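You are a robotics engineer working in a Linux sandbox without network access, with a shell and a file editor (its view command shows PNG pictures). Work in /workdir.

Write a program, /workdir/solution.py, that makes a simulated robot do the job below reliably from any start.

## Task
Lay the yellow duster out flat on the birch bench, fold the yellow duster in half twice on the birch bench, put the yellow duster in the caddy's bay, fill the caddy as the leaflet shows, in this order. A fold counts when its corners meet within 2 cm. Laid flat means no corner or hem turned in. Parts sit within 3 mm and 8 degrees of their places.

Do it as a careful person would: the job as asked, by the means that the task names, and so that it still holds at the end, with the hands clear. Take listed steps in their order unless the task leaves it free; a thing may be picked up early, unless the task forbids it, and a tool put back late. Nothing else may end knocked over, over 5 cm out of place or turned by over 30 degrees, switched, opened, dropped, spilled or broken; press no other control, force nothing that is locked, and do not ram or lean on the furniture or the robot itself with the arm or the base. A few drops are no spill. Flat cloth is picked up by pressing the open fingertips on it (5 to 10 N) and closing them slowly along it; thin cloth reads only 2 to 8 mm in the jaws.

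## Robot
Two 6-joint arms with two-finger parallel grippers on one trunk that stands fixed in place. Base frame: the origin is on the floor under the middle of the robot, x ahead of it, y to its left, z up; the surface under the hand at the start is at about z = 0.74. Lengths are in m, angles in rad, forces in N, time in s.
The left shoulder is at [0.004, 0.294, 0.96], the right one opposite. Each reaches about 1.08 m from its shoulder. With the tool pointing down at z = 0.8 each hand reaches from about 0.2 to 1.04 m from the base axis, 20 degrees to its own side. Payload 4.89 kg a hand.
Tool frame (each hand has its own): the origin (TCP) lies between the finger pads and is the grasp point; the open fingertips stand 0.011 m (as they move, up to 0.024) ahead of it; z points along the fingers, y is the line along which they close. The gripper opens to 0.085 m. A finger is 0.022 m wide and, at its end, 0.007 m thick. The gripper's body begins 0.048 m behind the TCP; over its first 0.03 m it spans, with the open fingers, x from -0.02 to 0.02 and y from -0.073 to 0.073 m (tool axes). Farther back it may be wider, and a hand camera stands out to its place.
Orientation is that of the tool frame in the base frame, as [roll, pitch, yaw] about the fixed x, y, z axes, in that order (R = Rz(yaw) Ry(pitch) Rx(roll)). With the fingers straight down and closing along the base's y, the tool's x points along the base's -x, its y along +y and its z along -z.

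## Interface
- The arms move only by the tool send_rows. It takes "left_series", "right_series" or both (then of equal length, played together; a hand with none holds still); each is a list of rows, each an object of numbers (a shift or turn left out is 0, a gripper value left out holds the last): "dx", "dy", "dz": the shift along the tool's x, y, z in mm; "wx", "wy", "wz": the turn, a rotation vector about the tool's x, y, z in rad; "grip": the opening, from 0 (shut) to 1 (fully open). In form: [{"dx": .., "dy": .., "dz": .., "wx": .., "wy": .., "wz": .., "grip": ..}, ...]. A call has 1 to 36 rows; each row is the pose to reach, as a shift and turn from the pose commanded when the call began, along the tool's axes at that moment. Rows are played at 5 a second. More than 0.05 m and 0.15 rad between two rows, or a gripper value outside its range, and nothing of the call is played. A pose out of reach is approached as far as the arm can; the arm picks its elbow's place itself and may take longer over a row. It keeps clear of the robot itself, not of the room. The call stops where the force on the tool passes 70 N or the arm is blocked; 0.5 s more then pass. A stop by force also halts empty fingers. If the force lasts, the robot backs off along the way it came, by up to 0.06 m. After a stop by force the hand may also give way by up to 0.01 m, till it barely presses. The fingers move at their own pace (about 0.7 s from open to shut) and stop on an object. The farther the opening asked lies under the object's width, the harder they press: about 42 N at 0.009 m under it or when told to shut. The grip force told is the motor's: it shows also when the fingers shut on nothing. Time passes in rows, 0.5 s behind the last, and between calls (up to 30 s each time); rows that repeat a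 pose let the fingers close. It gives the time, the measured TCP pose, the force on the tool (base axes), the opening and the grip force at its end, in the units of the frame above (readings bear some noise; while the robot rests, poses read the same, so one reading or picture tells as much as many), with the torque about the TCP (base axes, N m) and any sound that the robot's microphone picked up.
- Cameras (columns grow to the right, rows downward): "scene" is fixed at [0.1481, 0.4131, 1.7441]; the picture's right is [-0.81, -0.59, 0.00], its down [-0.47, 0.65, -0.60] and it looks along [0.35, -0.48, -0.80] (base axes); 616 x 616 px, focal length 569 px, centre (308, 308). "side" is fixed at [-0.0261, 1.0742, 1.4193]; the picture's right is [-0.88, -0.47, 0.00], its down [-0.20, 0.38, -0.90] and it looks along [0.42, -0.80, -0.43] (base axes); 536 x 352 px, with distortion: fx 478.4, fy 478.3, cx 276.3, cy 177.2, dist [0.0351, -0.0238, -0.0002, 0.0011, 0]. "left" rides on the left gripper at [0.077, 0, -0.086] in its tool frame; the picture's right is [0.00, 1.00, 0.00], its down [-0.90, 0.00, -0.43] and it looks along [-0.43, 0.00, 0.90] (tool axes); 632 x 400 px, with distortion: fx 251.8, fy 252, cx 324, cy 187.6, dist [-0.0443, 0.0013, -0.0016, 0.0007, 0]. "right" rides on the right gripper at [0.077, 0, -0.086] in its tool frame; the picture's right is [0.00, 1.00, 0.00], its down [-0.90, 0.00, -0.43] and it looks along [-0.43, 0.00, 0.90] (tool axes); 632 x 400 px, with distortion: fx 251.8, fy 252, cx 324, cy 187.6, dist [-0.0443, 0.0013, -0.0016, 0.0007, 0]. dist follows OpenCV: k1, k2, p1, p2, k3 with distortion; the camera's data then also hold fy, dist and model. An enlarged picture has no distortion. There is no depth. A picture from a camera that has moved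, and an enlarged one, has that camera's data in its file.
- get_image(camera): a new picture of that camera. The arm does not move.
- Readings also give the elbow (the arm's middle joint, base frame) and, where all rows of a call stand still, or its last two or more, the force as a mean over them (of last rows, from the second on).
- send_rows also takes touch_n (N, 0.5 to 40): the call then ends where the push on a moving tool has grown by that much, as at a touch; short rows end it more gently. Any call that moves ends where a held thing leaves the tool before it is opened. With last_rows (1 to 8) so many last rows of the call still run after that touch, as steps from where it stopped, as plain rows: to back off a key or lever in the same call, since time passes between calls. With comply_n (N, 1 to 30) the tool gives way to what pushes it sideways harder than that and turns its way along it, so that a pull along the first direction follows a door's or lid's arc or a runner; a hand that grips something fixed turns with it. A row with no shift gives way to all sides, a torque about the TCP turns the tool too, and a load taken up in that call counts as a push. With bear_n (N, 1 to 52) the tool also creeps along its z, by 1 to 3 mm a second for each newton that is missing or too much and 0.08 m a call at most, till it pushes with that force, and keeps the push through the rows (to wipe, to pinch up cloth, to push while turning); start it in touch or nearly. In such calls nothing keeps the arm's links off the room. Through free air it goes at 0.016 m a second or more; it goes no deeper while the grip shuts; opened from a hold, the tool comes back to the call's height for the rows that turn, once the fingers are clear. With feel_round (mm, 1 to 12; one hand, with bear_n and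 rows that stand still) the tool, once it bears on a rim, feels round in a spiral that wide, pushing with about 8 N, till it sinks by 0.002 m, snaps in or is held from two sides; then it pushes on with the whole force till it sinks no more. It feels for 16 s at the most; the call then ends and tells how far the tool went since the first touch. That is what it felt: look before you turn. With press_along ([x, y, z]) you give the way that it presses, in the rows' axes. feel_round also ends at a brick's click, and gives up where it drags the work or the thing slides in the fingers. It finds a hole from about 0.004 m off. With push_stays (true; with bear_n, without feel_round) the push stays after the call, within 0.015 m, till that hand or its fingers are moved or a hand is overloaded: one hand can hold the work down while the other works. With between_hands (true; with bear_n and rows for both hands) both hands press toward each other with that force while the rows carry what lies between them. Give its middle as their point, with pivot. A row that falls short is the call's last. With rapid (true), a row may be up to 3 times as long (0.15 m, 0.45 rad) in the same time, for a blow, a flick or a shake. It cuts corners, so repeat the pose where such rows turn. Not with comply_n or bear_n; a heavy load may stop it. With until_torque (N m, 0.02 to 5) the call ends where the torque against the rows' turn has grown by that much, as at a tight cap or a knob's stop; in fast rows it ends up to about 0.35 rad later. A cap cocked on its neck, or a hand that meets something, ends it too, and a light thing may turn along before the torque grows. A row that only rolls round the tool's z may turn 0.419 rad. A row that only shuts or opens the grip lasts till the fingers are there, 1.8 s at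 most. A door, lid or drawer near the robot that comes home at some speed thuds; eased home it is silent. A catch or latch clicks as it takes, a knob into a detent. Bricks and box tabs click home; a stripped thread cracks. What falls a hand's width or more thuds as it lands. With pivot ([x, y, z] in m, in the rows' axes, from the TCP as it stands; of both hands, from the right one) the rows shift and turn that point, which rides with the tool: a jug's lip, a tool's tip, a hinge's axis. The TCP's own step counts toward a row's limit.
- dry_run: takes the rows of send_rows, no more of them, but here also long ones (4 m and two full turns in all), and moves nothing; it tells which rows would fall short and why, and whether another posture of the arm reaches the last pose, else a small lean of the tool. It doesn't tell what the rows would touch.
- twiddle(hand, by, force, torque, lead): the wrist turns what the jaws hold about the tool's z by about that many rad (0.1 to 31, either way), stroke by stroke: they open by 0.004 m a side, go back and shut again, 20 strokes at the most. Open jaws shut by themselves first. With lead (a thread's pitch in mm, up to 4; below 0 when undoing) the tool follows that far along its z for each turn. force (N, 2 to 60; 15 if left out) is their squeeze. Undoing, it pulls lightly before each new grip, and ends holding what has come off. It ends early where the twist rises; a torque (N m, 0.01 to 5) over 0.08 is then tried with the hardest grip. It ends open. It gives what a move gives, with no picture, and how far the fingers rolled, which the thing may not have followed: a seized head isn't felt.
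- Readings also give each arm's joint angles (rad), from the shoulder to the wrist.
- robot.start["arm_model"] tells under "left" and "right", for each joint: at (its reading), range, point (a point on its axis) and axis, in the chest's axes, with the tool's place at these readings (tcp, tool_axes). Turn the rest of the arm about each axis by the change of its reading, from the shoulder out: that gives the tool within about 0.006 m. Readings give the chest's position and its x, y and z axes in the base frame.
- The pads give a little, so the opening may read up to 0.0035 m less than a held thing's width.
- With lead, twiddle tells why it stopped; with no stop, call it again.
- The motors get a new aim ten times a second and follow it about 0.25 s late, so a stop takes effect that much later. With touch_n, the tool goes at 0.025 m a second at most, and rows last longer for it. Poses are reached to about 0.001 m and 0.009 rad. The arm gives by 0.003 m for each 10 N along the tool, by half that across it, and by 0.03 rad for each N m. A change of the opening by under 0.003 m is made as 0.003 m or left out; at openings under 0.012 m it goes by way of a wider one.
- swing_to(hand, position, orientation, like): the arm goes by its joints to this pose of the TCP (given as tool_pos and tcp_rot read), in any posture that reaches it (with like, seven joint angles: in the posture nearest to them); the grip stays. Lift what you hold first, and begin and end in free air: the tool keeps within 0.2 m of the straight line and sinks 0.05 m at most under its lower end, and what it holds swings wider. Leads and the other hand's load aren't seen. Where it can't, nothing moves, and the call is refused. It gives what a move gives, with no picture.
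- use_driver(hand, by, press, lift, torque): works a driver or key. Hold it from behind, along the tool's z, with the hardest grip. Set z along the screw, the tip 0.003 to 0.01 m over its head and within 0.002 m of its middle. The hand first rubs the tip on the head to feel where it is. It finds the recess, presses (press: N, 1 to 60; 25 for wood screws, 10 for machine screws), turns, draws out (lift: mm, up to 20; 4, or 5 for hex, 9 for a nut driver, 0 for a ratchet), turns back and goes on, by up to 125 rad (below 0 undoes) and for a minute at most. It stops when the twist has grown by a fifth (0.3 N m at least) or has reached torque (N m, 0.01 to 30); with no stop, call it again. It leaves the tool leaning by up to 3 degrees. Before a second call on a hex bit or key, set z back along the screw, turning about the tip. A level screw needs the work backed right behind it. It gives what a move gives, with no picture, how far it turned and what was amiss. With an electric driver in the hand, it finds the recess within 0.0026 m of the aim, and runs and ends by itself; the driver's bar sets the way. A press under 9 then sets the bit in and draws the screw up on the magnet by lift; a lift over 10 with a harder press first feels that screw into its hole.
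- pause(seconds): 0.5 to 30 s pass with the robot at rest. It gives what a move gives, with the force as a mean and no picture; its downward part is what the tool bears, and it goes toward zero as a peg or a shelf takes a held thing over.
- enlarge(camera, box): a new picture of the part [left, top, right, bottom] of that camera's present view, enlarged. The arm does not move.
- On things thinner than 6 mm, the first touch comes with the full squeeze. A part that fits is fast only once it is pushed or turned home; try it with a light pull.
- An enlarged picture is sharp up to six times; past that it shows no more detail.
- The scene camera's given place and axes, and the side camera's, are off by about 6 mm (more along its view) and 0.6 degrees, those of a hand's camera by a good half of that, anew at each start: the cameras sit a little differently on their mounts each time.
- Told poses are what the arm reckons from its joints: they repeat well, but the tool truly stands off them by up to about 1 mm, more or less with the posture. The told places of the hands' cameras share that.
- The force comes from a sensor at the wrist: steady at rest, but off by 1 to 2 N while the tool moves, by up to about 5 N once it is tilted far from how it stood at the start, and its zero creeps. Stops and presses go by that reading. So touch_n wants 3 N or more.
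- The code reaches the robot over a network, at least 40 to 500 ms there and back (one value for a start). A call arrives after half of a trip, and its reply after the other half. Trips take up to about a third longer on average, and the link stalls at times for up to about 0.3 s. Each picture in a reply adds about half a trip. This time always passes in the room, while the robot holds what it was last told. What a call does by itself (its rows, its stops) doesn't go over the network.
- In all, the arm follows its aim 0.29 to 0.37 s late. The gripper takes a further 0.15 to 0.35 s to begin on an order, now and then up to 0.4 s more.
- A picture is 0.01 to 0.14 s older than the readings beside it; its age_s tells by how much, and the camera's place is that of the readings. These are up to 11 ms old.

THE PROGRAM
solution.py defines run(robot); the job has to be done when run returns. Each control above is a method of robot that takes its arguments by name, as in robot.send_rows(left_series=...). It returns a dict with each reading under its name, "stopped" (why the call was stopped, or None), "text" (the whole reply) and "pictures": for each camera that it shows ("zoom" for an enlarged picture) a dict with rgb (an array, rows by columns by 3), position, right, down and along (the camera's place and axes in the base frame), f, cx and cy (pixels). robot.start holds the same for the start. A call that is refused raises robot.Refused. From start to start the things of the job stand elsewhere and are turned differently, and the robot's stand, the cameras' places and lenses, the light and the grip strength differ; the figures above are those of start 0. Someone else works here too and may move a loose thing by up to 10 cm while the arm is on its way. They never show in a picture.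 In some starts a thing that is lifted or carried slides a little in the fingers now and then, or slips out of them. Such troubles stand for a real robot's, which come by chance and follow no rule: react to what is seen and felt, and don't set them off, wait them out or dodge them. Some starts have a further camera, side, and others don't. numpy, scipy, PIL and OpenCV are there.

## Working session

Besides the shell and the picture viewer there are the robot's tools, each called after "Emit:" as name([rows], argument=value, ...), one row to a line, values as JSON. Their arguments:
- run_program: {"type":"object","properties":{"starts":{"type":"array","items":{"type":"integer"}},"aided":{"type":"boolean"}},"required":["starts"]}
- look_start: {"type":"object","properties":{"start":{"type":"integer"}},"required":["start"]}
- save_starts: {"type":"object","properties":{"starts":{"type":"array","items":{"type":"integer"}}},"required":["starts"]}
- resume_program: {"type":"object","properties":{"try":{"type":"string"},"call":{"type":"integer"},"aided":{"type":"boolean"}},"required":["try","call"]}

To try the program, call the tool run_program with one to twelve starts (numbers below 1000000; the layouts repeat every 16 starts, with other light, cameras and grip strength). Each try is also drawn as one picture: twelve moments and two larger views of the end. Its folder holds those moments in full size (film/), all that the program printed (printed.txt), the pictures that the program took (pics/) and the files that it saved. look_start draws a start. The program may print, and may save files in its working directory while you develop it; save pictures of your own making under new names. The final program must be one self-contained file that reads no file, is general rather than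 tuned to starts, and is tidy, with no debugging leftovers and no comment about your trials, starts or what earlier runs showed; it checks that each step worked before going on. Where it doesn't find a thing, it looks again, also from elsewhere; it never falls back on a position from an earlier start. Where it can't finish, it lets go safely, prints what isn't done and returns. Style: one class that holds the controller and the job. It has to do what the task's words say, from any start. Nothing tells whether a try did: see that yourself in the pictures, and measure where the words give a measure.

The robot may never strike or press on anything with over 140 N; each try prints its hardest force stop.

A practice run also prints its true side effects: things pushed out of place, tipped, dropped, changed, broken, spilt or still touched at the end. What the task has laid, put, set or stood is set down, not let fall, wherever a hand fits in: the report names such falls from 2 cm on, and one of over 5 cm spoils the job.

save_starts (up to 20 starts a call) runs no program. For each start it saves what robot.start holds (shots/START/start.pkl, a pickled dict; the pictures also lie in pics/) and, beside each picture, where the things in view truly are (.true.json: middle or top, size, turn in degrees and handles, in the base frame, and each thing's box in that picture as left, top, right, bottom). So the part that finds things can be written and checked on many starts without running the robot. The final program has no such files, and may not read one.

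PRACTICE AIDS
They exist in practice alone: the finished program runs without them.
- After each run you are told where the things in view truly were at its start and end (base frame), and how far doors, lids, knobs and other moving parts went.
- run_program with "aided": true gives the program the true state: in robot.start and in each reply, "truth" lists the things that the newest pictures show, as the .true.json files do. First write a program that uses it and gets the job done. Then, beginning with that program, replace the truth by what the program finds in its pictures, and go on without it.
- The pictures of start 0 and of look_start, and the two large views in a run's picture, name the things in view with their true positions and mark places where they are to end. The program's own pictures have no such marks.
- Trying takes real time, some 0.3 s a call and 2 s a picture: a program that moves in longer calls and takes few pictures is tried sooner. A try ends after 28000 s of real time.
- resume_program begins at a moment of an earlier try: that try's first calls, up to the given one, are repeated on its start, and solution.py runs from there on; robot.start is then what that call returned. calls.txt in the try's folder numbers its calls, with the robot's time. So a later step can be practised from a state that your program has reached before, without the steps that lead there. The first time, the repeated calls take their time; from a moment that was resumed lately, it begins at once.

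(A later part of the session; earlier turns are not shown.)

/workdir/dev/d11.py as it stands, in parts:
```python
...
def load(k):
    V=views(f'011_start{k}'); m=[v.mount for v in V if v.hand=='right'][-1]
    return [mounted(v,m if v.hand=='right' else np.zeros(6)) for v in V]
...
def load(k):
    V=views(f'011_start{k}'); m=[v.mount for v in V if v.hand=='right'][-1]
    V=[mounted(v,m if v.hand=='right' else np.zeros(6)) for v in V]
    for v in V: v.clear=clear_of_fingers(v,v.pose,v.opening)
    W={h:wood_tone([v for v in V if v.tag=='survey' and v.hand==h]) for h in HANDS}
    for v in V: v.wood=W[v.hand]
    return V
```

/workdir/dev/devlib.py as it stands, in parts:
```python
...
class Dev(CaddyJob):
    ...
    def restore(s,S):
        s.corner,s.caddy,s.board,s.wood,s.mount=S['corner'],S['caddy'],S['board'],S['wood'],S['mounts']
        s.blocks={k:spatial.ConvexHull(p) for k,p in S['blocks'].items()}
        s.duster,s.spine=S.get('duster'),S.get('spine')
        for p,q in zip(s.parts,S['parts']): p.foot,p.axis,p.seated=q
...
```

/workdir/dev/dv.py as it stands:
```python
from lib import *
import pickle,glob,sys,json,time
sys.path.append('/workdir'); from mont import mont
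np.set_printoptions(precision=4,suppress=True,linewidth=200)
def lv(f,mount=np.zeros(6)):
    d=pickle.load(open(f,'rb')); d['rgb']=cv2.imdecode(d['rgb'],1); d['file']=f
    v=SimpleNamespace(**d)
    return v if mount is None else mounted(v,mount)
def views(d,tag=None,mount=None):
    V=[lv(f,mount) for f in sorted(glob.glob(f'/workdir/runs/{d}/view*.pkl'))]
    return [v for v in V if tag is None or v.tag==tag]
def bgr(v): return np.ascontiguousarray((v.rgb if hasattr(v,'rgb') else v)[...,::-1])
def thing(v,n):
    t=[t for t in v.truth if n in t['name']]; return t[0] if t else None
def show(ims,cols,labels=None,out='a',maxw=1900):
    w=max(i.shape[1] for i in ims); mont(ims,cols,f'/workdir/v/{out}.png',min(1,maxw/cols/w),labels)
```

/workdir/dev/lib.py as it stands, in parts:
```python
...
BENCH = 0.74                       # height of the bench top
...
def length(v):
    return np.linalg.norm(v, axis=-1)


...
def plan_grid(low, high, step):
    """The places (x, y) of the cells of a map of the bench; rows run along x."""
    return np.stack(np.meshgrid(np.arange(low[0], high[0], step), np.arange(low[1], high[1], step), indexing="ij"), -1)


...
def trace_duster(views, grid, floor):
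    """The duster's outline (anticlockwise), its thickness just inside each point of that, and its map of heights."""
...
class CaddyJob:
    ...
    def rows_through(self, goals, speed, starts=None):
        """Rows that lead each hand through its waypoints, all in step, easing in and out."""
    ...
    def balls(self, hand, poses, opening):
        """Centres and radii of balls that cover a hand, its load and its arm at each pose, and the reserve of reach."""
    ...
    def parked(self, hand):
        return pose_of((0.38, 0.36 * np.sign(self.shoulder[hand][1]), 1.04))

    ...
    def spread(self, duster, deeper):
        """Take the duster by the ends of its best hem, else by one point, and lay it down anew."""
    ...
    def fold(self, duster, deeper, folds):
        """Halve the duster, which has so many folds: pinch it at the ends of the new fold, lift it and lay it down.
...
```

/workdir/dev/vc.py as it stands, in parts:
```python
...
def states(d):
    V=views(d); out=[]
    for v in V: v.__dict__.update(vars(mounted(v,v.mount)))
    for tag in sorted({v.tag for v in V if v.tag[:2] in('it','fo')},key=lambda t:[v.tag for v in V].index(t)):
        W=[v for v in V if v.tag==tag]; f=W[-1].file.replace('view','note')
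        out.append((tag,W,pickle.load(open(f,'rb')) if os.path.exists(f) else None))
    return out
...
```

View /workdir/v/a.png

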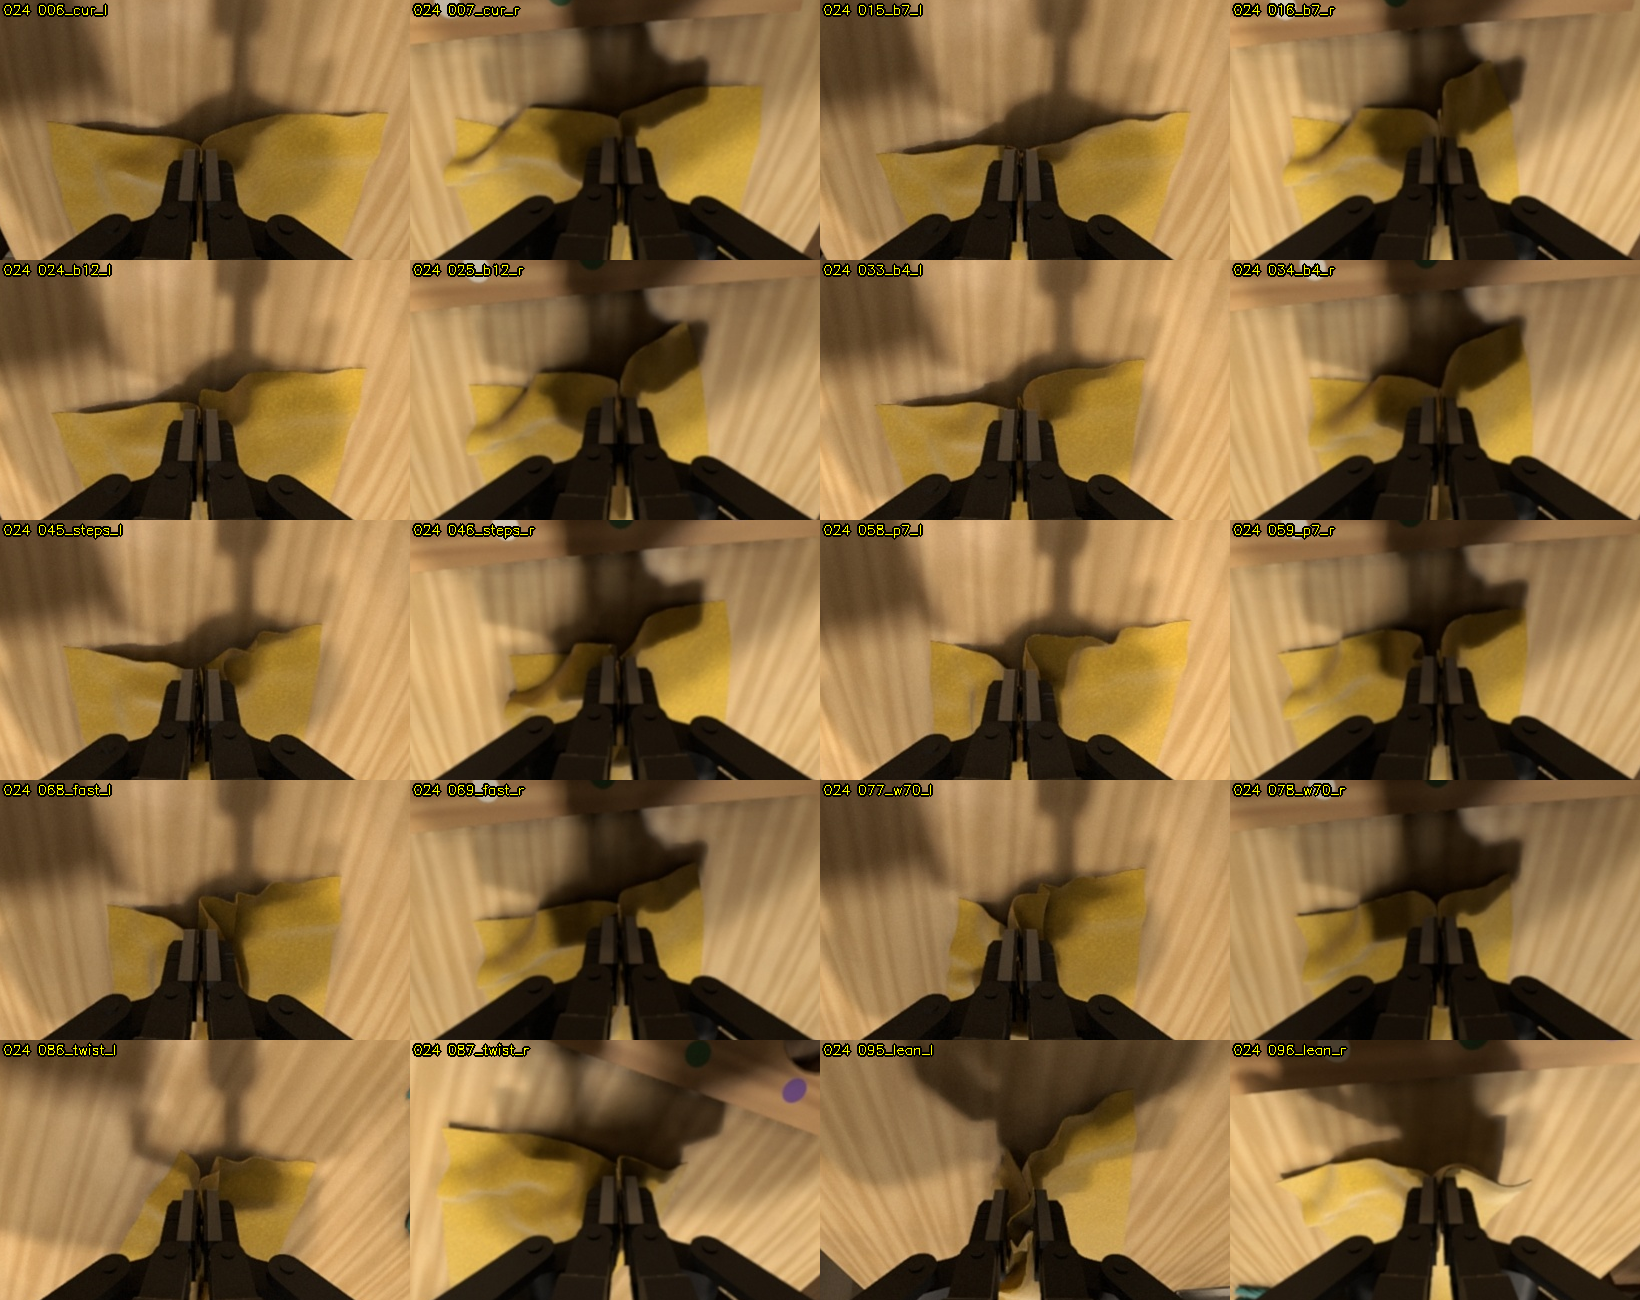

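```bash
cd /workdir/dev; cat > t17.py <<'E'
from vc import *
exec(open('devlib.py').read())
def at(d,tag):
    W=[w for t,w,n in states(d) if t==tag][0]
    R=SimpleNamespace(start=pickle.load(open(f'/workdir/runs/{d}/start.pkl','rb')),Refused=Exception)
    j=Dev(R); j.log=lambda *a:0; j.note=lambda **k:0; j.restore(W[-1].state); j.aim={'left':W[-1].pose,'right':j.parked('right')}
    c=j.duster; g=plan_grid(c-.22,c+.22,.001)
    return j,trace_duster(W[-4:],g,BENCH),W
if __name__=='__main__':
  for d,tag,f in (('023_start109','it0',0),('023_start111','it3',0),('023_start110','it7',0),('023_start104','it6',1)):
    j,D,W=at(d,tag); got=[]; j.carry=lambda p,*a:got.append(p)
    j.fold(D,0,1) if f else j.spread(D,0)
    p=got[0]; rows=j.rows_through(p.lift,.14,p.pinches); print(d,p.first,p.splays,p.gap,p.pinches)
    for i in range(0,len(rows['left']),1):
        (a,ar,_),(b,br,_)=j.balls('left',rows['left'][i],.005),j.balls('right',rows['right'][i],.005)
        G=length(a[0][:,None]-b[0])-ar[:,None]-br; n=len(ar)-37; k=np.unravel_index(G.argmin(),G.shape)
        print(' %d:%.0f(%d,%d) arms %.0f'%(i+1,G.min()*1000,k[0]-n,k[1]-n,G[n:,n:].min()*1000),end='')
        if i>10: break
    print()
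E
python3 t17.py
```

```text
023_start109 -0.3201537186643275 {'left': 0, 'right': 0.45} 0.12708481350212383 {'left': array([ 0.6092,  0.2414,  0.7688,  0.8695, -0.2903, -0.3438]), 'right': array([ 0.458 ,  0.2884,  0.7661, -1.227 ,  0.    , -0.    ])}
 1:24(29,33) arms 24 2:23(29,33) arms 23 3:24(29,33) arms 24 4:26(29,32) arms 26 5:29(29,34) arms 29 6:30(20,33) arms 30 7:20(20,33) arms 20 8:15(20,33) arms 15 9:28(20,33) arms 28 10:36(29,34) arms 36 11:38(29,34) arms 38 12:36(29,34) arms 36
023_start111 -0.36256812675092376 {'left': 0.25, 'right': 0.45} 0.08139774048142452 {'left': array([ 0.6065,  0.1875,  0.7661, -2.3269, -0.    , -0.    ]), 'right': array([0.5268, 0.2116, 0.7686, 0.9313, 0.3581, 0.4815])}
 1:25(-57,-27) arms 33 2:21(29,34) arms 21 3:11(29,34) arms 11 4:10(29,34) arms 10 5:18(29,34) arms 18 6:30(-27,-27) arms 35 7:32(-27,-27) arms 40 8:34(-27,-27) arms 36 9:33(-27,-27) arms 51 10:34(-27,-27) arms 66 11:34(-27,-27) arms 67 12:33(-27,-27) arms 67
023_start110 -0.3303563763375523 {'left': 0, 'right': 0.45} 0.1446703671006756 {'left': array([ 0.6528,  0.2603,  0.7661, -1.7181, -0.    , -0.    ]), 'right': array([0.4859, 0.3142, 0.7688, 1.0347, 0.2299, 0.3869])}
 1:25(29,34) arms 25 2:23(29,34) arms 23 3:23(29,34) arms 23 4:27(29,34) arms 27 5:34(29,34) arms 34 6:30(20,33) arms 30 7:14(20,33) arms 14 8:6(20,33) arms 6 9:22(20,33) arms 22 10:41(20,33) arms 41 11:54(29,35) arms 54 12:52(29,35) arms 52
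023_start104 3.135559194122904 {'left': 0, 'right': 0.25} 0.0796880443333881 {'left': array([ 0.4391,  0.2761,  0.7682, -0.006 ,  0.25  , -0.0015]), 'right': array([ 0.518 ,  0.2756,  0.7661,  3.1356, -0.    ,  0.    ])}
 1:17(34,28) arms 17 2:18(34,28) arms 18 3:18(34,28) arms 18 4:19(32,28) arms 19 5:19(32,28) arms 19 6:18(33,28) arms 18 7:22(33,28) arms 22 8:27(-57,-57) arms 32 9:28(-57,-57) arms 37 10:27(-57,-57) arms 36 11:27(-57,-57) arms 36 12:28(-57,-57) arms 37
```

```bash
cd /workdir/dev; ls src; wc -l src/*; cat build.sh; cat src/60_cloth.py
```

```text
00_head.py
10_geom.py
20_cam.py
25_paint.py
27_room.py
30_caddy.py
35_duster.py
40_parts.py
50_ctl.py
55_room.py
60_cloth.py
70_fill.py
90_run.py
   22 src/00_head.py
  154 src/10_geom.py
   65 src/20_cam.py
   92 src/25_paint.py
   65 src/27_room.py
  108 src/30_caddy.py
   78 src/35_duster.py
  165 src/40_parts.py
  138 src/50_ctl.py
  190 src/55_room.py
  285 src/60_cloth.py
  278 src/70_fill.py
    4 src/90_run.py
 1644 total
#!/bin/bash
# usage: build.sh [experiment.py]
cd /workdir/dev
if [ -n "$1" ]; then cat $(ls src/[0-8]*.py) devlib.py "$@" > ../solution.py; else cat src/*.py > ../solution.py; fi
cat $(ls src/[0-8]*.py) > lib.py
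python3 -m py_compile ../solution.py && echo built $(wc -l < ../solution.py) lines $(date +%T)

    # ------------------------------------------------------------ carrying cloth

    @staticmethod
    def hands_at(plan, stations):
        """The poses of a plan's hands at stations.

        A station is the place between their fingertips, the heading and length of their line, and their lean backward.
        """
        return {hand: np.array([tip_pose((*((x, y) + side * gap / 2 * way(line)), z), line + plan.twists[hand],
                                         -side * plan.splays[hand] * way(line) - tilt * way(plan.drag), 0)
                                for x, y, z, line, gap, tilt in stations])
                for hand, side in zip(HANDS, (1, -1)) if hand in plan.pinches}

    def laying(self, plan, gap):
        """Stations that lay hanging cloth down by drawing it along; it never hangs beyond the bench's edge."""
        return [(*np.maximum(plan.end[:2] - back * way(plan.drag), self.corner + 0.03), plan.end[2] + up, plan.line, gap, tilt * plan.tilt)
                for back, up, tilt in ((plan.run, plan.hang + plan.above, 0), (plan.run, plan.hang, 0), (0.04, 0.022, 1), (0, 0, 1))]

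    def pinch_choices(self, hand, holds):
        """Places, poses and costs of the ways in which a hand can pinch at one of these holds (place, yaw, cost)."""
        choices = [(at_height(place, BAY_FLOOR if self.in_bay(place) else BENCH), yaw + turn, cost + abs(lean), lean)
                   for place, yaw, cost in holds for turn in (0, np.pi) for lean in (0, -0.25, 0.25, -0.45, 0.45, -0.6, 0.6)]
        poses = self.unwound(hand, [tip_pose(place + at_height(0.006 * np.sign(lean) * way(yaw), 0.005 + 0.011 * abs(np.sin(lean))),
                                             yaw, lean * way(yaw), PINCH) for place, yaw, _, lean in choices])
        clear = np.minimum(self.clearance(hand, poses, PINCH), self.clearance(hand, raised(poses, 0.06), PINCH)) > 0.004
        return (np.array([choice[0] for choice in choices])[clear], poses[clear],
                np.array([choice[2] for choice in choices])[clear])

    def two_hand_plans(self, holds, ends):
        """Ways for the two hands to take cloth by two holds to one of the ends, with their costs.

        An end is the place between the hands, the heading of the drag, that from the first hold to the second, and a cost.
        """
        for order in ((0, 1), (1, 0)):
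            places, poses, costs = zip(*(self.pinch_choices(hand, holds[number]) for hand, number in zip(HANDS, order)))
            if not all(map(len, poses)):
                continue
            between = self.apart(*poses, PINCH, crosswise=True)
            for end, drag, line, cost in ends:
                line = line + np.pi * order[1]
                turn = wrap(line - heading(places[0][0] - places[1][0]))
                if abs(turn) > 2.1 or np.sin(line) < -0.3:
                    continue
                left, right = (np.where(np.abs(poses[k][:, 3] + turn - self.pan(hand, end)) < 2.8, costs[k], np.inf)
                               for k, hand in enumerate(HANDS))
                total = left[:, None] + right + 0.2 * abs(turn) + np.where(between > 0.012, -8 * np.minimum(between, 0.04), np.inf)
                for i, j in zip(*np.unravel_index(np.argsort(total, axis=None)[:8], total.shape)):
                    span = places[0][i] - places[1][j]
                    yield SimpleNamespace(pinches={"left": poses[0][i], "right": poses[1][j]}, middle=(places[0][i] + places[1][j]) / 2,
                                          first=heading(span), line=heading(span) + wrap(line - heading(span)), gap=length(span),
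                                          end=end, drag=drag, cost=cost + total[i, j])

    def one_hand_plans(self, holds, ends):
        """Ways for the left hand to take cloth by a hold to one of the ends: its place, the drag, the cloth's turn and a cost."""
        for (place, pose, cost), (end, drag, turn, more) in itertools.product(zip(*self.pinch_choices("left", holds)), ends):
            if abs(pose[3] + wrap(turn) - self.pan("left", end)) < 2.8:
                yield SimpleNamespace(pinches={"left": pose}, middle=place, first=0, line=wrap(turn), gap=0, end=end, drag=drag,
                                      cost=cost + more + 0.2 * abs(wrap(turn)) + 0.1 * abs(pose[3]))

    def plan_carry(self, holds, ends, hang, run, tilt=0.0, slack=0.0, above=0.005):
        """The best way to pinch cloth at one or two holds, lift it and lay it down; or None.

        It hangs down and is drawn along by so much, with the hands leaning by tilt and their line slack by so much at first.
        """
        plans = self.two_hand_plans(holds, ends) if len(holds) == 2 else self.one_hand_plans(holds[0], ends)
        for plan in sorted(plans, key=lambda plan: plan.cost)[:40]:
            plan.hang, plan.run, plan.tilt, plan.above = hang, run, tilt, above
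            plan.gap = max(plan.gap - slack, min(plan.gap, 0.09))
            if plan.cost < np.inf and self.plan_way(plan):
                return plan
        return None

    @staticmethod
    def spreading(plan):
        """How the hands shift while their fingers open on the cloth: the inner ones stay where they are."""
        sides = (1, -1) if len(plan.pinches) == 2 else (0,)
        return {hand: PINCH / 2 * at_height(side * way(plan.line), np.sin(plan.splays[hand])) for hand, side in zip(plan.pinches, sides)}

    def room_to_lay(self, plan, gap):
        """Whether the hands have room to lay the cloth with this gap between them, and to let it go."""
        ways = self.hands_at(plan, self.laying(plan, gap))
        opened = {hand: raised(ways[hand][-1], 1, shift - 0.005 * UP) for hand, shift in self.spreading(plan).items()}
        return self.leeway(ways, 0.02).min() > 0.006 and (plan.tilt or self.leeway(opened, PINCH).min() > 0.004)

    def plan_way(self, plan):
        """Complete a plan with the hands' way from the pinches to where they lay the cloth; tells whether one is clear."""
        lay = self.laying(plan, plan.gap)
        lifted = np.array([*plan.middle[:2], min(lay[0][2], BENCH + 0.2), plan.first, plan.gap, 0])
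        over = np.linspace(lifted, lay[0], 2 + int(abs(plan.line - plan.first) / 0.35))
        plan.twists = {hand: pose[3] - plan.first for hand, pose in plan.pinches.items()}
        for splays in sorted(itertools.product((0, 0.25, 0.5), (0, 0.25, 0.45, 0.6)), key=sum) if plan.gap else [(0, 0)]:
            plan.splays = dict(zip(HANDS, splays))
            if not self.room_to_lay(plan, plan.gap):
                continue
            ways = {hand: np.vstack([raised(plan.pinches[hand], 0.02), poses])
                    for hand, poses in self.hands_at(plan, [*over, *lay[1:]]).items()}
            rows = self.rows_through(ways, 0.24, {hand: poses[0] for hand, poses in ways.items()})
            if self.leeway(rows, 0.012).min() > 0.004:
                plan.lift = {hand: poses[:-3] for hand, poses in ways.items()}
                return True
        return False

    def stroke(self, shifts, openings, force):
        """Press the fingertips on the cloth, and shift the hands while the fingers go from one opening to another."""
        progress = np.array([0, 0, 0, *np.linspace(0, 1, 9), 1, 1])
        rows = {hand: [raised(self.aim[hand], share, shift) for share in [0, *progress[:-1]]]
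                for hand, shift in shifts.items()}
        return self.play(rows, np.interp(progress, (0, 1), openings), bear_n=force)

    def pinch(self, poses, shift=0 * UP):
        """Press the open fingertips on the cloth and close them along it; tells whether all hands hold some."""
        self.travel({hand: raised(pose, 0.06) for hand, pose in poses.items()}, PINCH)
        self.move(poses, 0.08)
        self.stroke(dict.fromkeys(poses, shift), (PINCH, 0), 7)
        self.log('pinched', [self.width(hand) for hand in poses])
        return all(self.width(hand) > 0.0006 for hand in poses)

    def smooth_out(self, shifts):
        """Let go by spreading the pinched cloth flat under the fingertips, and lift the hands off it."""
        self.stroke(shifts, (0, PINCH), 4)
        self.move({hand: raised(self.aim[hand], 0.07) for hand in shifts}, 0.1)

    def tips(self, hand):
        return self.aim[hand][:3] + tip_reach(self.opening[hand]) * axes_of(self.aim[hand])[:, 2]

    def stretch(self, plan):
        """Draw the hanging cloth taut between the hands."""
        gaps = [gap for gap in np.arange(plan.gap, min(plan.gap + 0.25, 1.3 * DUSTER), 0.01) if self.room_to_lay(plan, gap)]
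        if len(gaps) > 1:
            self.move(self.hands_at(plan, self.laying(plan, max(gaps))[:1]), 0.012, touch_n=3)
            self.log('stretch', plan.gap, max(gaps), length(self.tips("left") - self.tips("right")), self.force('left'), self.force('right'))
            plan.gap = max(length(self.tips("left") - self.tips("right")) - 0.006, plan.gap)
            self.move(self.hands_at(plan, self.laying(plan, plan.gap)[:1]), 0.05)

    def carry(self, plan, shift=0 * UP):
        """Pinch the cloth, lift it, lay it down and let it go; tells whether the hands got hold of it."""
        hands = list(plan.pinches)
        self.note(pinches=plan.pinches, **getattr(plan, 'notes', {}))
        self.log('plan', 'cost', plan.cost, 'splay', plan.splays, 'first', plan.first, 'line', plan.line, 'drag', plan.drag, plan.end)
        if not self.pinch(plan.pinches, shift):
            self.smooth_out(dict.fromkeys(hands, -shift))
            return False
        held = not self.move(plan.lift, 0.14)
        if held and len(hands) == 2:
            self.stretch(plan)
        self.film('hang')
        self.log('hang', held, [self.width(hand) for hand in hands])
        held = not self.move(self.hands_at(plan, self.laying(plan, plan.gap)[1:]), 0.12)
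        if not held:
            self.move(self.hands_at(plan, self.laying(plan, plan.gap)[3:]), 0.12)
        self.film('laid')
        self.duster, self.spine = plan.end[:2] - 0.4 * plan.run * way(plan.drag), plan.drag
        if plan.tilt:
            self.set_grip(hands, [0.016] * 3)
            self.move({hand: raised(self.aim[hand], -0.05, axes_of(self.aim[hand])[:, 2]) for hand in hands}, 0.06)
        else:
            self.smooth_out(self.spreading(plan))
        return True

    # ------------------------------------------------------------ the duster

    def see_duster(self):
        """Find the duster, look at it from four sides and trace it; the caddy is sighted on the way."""
        for near in (self.duster, *(self.corner + offset for offset in ((0.22, 0.9), (0.22, 0.45), (0.45, 0.9)))):
            self.face("left", at_height(near, BENCH), 0.46)
            grid = plan_grid(near - 0.32, near + 0.32, 0.002)
            cells = grid[largest_patch(ndimage.binary_closing(duster_cover(self.look("left"), grid, BENCH) > 0.4, iterations=2))]
            if len(cells) > 1500:
                break
        else:
            raise RuntimeError("the duster isn't to be seen")
        self.sight_caddy(self.look("left", box_round(on_caddy(self.caddy, DOT_PLACES.mean(0)), (0.15, 0.15, 0))))
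        low, high = cells.min(0) - 0.015, cells.max(0) + 0.015
        self.duster = (low + high) / 2
        floor = BAY_FLOOR if self.in_bay(self.duster) else BENCH
        half = (high - low) / 2
        views = self.look_round("left", at_height(self.duster, floor + 0.01), (*half, 0.01), np.clip(2.7 * half.max(), 0.3, 0.43),
                                0.27 * way(np.radians([0, 90, 180, 270])))
        return trace_duster(views, plan_grid(low - 0.01, high + 0.01, 0.001), floor)

    def in_bay(self, places):
        offsets = turned(places - on_caddy(self.caddy, BAY_MIDDLE)[:2], -self.caddy[2])
        return np.all(np.abs(offsets) < np.add(BAY_HALF, 0.003))

    def lane(self, half, yaw):
        """The middle of the freest stretch of bench of this half size and heading that both hands reach, and a cost."""
        spots = plan_grid(self.corner + (0.13, 0.72), self.corner + (0.31, 1.08), 0.0075).reshape(-1, 2)
        cells = plan_grid((-1, -1), (1.01, 1.01), 0.125).reshape(-1, 2)
        places = spots[:, None] + turned(cells[np.abs(cells).max(1) > 0.9] * half, yaw)
        gaps = np.min([self.room_gap(at_height(places, BENCH + 0.003)), 0.6 * (places[..., 0] - self.corner[0]) + 0.008,
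                       box_gap(at_height(places, 0), at_height(self.caddy, 0), self.caddy[2], [*CADDY_HALF, 1])], (0, 2))
        costs = 40 * np.maximum(0.05 - gaps, 0) + 2 * length(spots - self.shoulder["right"][:2])
        return spots[np.argmin(costs)], costs.min()

    @staticmethod
    def holds_at(duster, point, sense, deeper):
        """Ways to pinch the cloth along its outline, just after a point of that (sense 1) or just before it (-1)."""
        holds = []
        for skip, cost in ((0.01, 0), (0.03, 0.8), (0.05, 1.1)):
            first, last = np.take(duster.outline, sorted(point + sense * round(run / STRIDE) for run in (skip, skip + PINCH)), 0, mode="wrap")
            inward = across(unit(last - first))
            holds += [((first + last) / 2 + (0.012 + deeper + 0.02 * abs(turn)) * inward, heading(inward) + turn, cost + 2 * abs(turn))
                      for turn in (0, -0.4, 0.4)]
        return holds

    def lay_ends(self, run):
        """Places to which the hands may draw a duster that hangs down so far, with the drag's heading and a cost."""
        lanes = [(*self.lane(np.array([run, DUSTER + 0.02]) / 2, yaw), yaw) for yaw in np.arange(-0.45, 0.46, 0.15)]
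        middle, _, yaw = min(lanes, key=lambda lane: lane[1] + 0.5 * abs(lane[2]))
        ends = []
        for drag, short in itertools.product((yaw, yaw + np.pi), (0, 0.03, 0.06)):
            end = middle + (run / 2 - 0.015 - short) * way(drag)
            overhang = self.corner[0] + 0.02 - (end - run * way(drag))[0]
            ends.append((at_height(end, BENCH + 0.006), drag, 15 * short + 20 * max(overhang, 0)))
        return ends

    def spread(self, duster, deeper):
        """Take the duster by the ends of its best hem, else by one point, and lay it down anew."""
        for score, first, last in find_hems(duster)[:10]:
            hang = np.hypot(DUSTER - 0.015, max(DUSTER - length(duster.outline[last] - duster.outline[first]), 0))
            plan = self.plan_carry([self.holds_at(duster, first, 1, deeper), self.holds_at(duster, last, -1, deeper)],
                                   [(end, drag, drag + np.pi / 2, cost) for end, drag, cost in self.lay_ends(hang + 0.02)],
                                   hang, hang + 0.02, slack=0.03)
            self.log('hem', round(score, 3), duster.outline[[first, last]].tolist(), plan and plan.cost)
            if plan:
                plan.notes = dict(hem=[(duster.outline[first],), (duster.outline[last],)])
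                return self.carry(plan)
        angles, inward = corner_angles(duster.outline)
        ends = self.lay_ends(0.35)
        for point in np.argsort(angles + 30 * duster.thickness)[::4]:
            plan = self.plan_carry([self.holds_at(duster, point, 1, deeper) + self.holds_at(duster, point, -1, deeper)],
                                   [(end, drag, drag + np.pi - inward[point], cost) for end, drag, cost in ends], 0.35, 0.35)
            if plan:
                return self.carry(plan)
        raise RuntimeError("the duster lies where no hand can take it")

    @staticmethod
    def fold_holds(first, second, deeper=0.0):
        """The holds at the two ends of a fold's line."""
        return [[(place + (0.017 + deeper) * unit(other - place), heading(other - place), 0)]
                for place, other in ((first, second), (second, first))]

    def fold(self, duster, deeper, folds):
        """Halve the duster, which has so many folds: pinch it at the ends of the new fold, lift it and lay it down.

        A first fold is laid at a slant, which gives the two arms room for the second.
        """
        corners, ends = four_corners(duster.outline), []
        middles = (corners + np.roll(corners, 1, 0)) / 2
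        lines = sorted([middles[::2], middles[1::2]], key=lambda line: length(line[1] - line[0]))[:2 - folds]
        best = np.radians(110 if folds else 130)
        for line in best + np.radians([-40, -20, 0, 20]):
            middle, cost = self.lane(np.array([DUSTER / 4, DUSTER / (4 if folds else 2)]), line + np.pi / 2)
            ends += [(at_height(middle + (DUSTER / 4 - 0.012) * way(drag), BENCH + 0.012), drag, line + turn, cost + 0.8 * abs(line - best))
                     for drag in (line - np.pi / 2, line + np.pi / 2) for turn in (0, np.pi)]
        plans = [self.plan_carry(self.fold_holds(*line, deeper + 0.003 * folds), ends, DUSTER / 2, DUSTER / 2 + 0.022, 0.6, 0.004, 0.01)
                 for line in lines]
        if not any(plans):
            raise RuntimeError("the hands have no room to fold the duster")
        return self.carry(min(filter(None, plans), key=lambda plan: plan.cost))

    def stow(self, duster, deeper, variant):
        """Take the folded duster by its last fold and lay it in the bay."""
        corners = four_corners(duster.outline)
        k = np.argmax((corners + np.roll(corners, -1, 0)) @ way(self.spine))
        first, second, third, fourth = np.roll(corners, -k, 0)
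        along, outward = unit(second - first), unit(first + second - third - fourth)
        depth, bay = length(first + second - third - fourth) / 2, on_caddy(self.caddy, BAY_MIDDLE)[:2]
        drags = self.caddy[2] + np.arange(4) * np.pi / 2
        if variant == 'A':
            holds = [[((first + second) / 2 - (0.010 + deeper) * outward, heading(outward), 0)]]
            ends = [(at_height(bay + (depth / 2 - 0.018) * way(drag), BAY_FLOOR + 0.009), drag, drag - heading(outward), 0) for drag in drags]
            plan, shift = self.plan_carry(holds, ends, depth - 0.005, depth, 0, 0, 0.04), 0 * UP
        elif variant == 'B':
            holds = [[((first + second) / 2 - (0.02 + deeper) * outward, heading(along), 0)]]
            ends = [(at_height(bay + (depth / 2 - 0.025) * way(drag), BAY_FLOOR + 0.014), drag, drag - heading(outward), 0) for drag in drags]
            plan, shift = self.plan_carry(holds, ends, depth - 0.03, depth - 0.015, 0.5, 0, 0.04), at_height(-0.02 * outward, 0)
        else:
            holds = self.fold_holds(first - (0.02 + deeper) * outward, second - (0.02 + deeper) * outward, 0.005)
            ends = [(at_height(bay + (depth / 2 - 0.025) * way(drag), BAY_FLOOR + 0.014), drag, drag + np.pi / 2, 0) for drag in drags]
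            plan, shift = self.plan_carry(holds, ends, depth - 0.03, depth - 0.015, 0.5, 0.004, 0.04), at_height(-0.02 * outward, 0)
        if not plan:
            raise RuntimeError("the hands have no room to put the duster in the bay")
        return self.carry(plan, shift)
```

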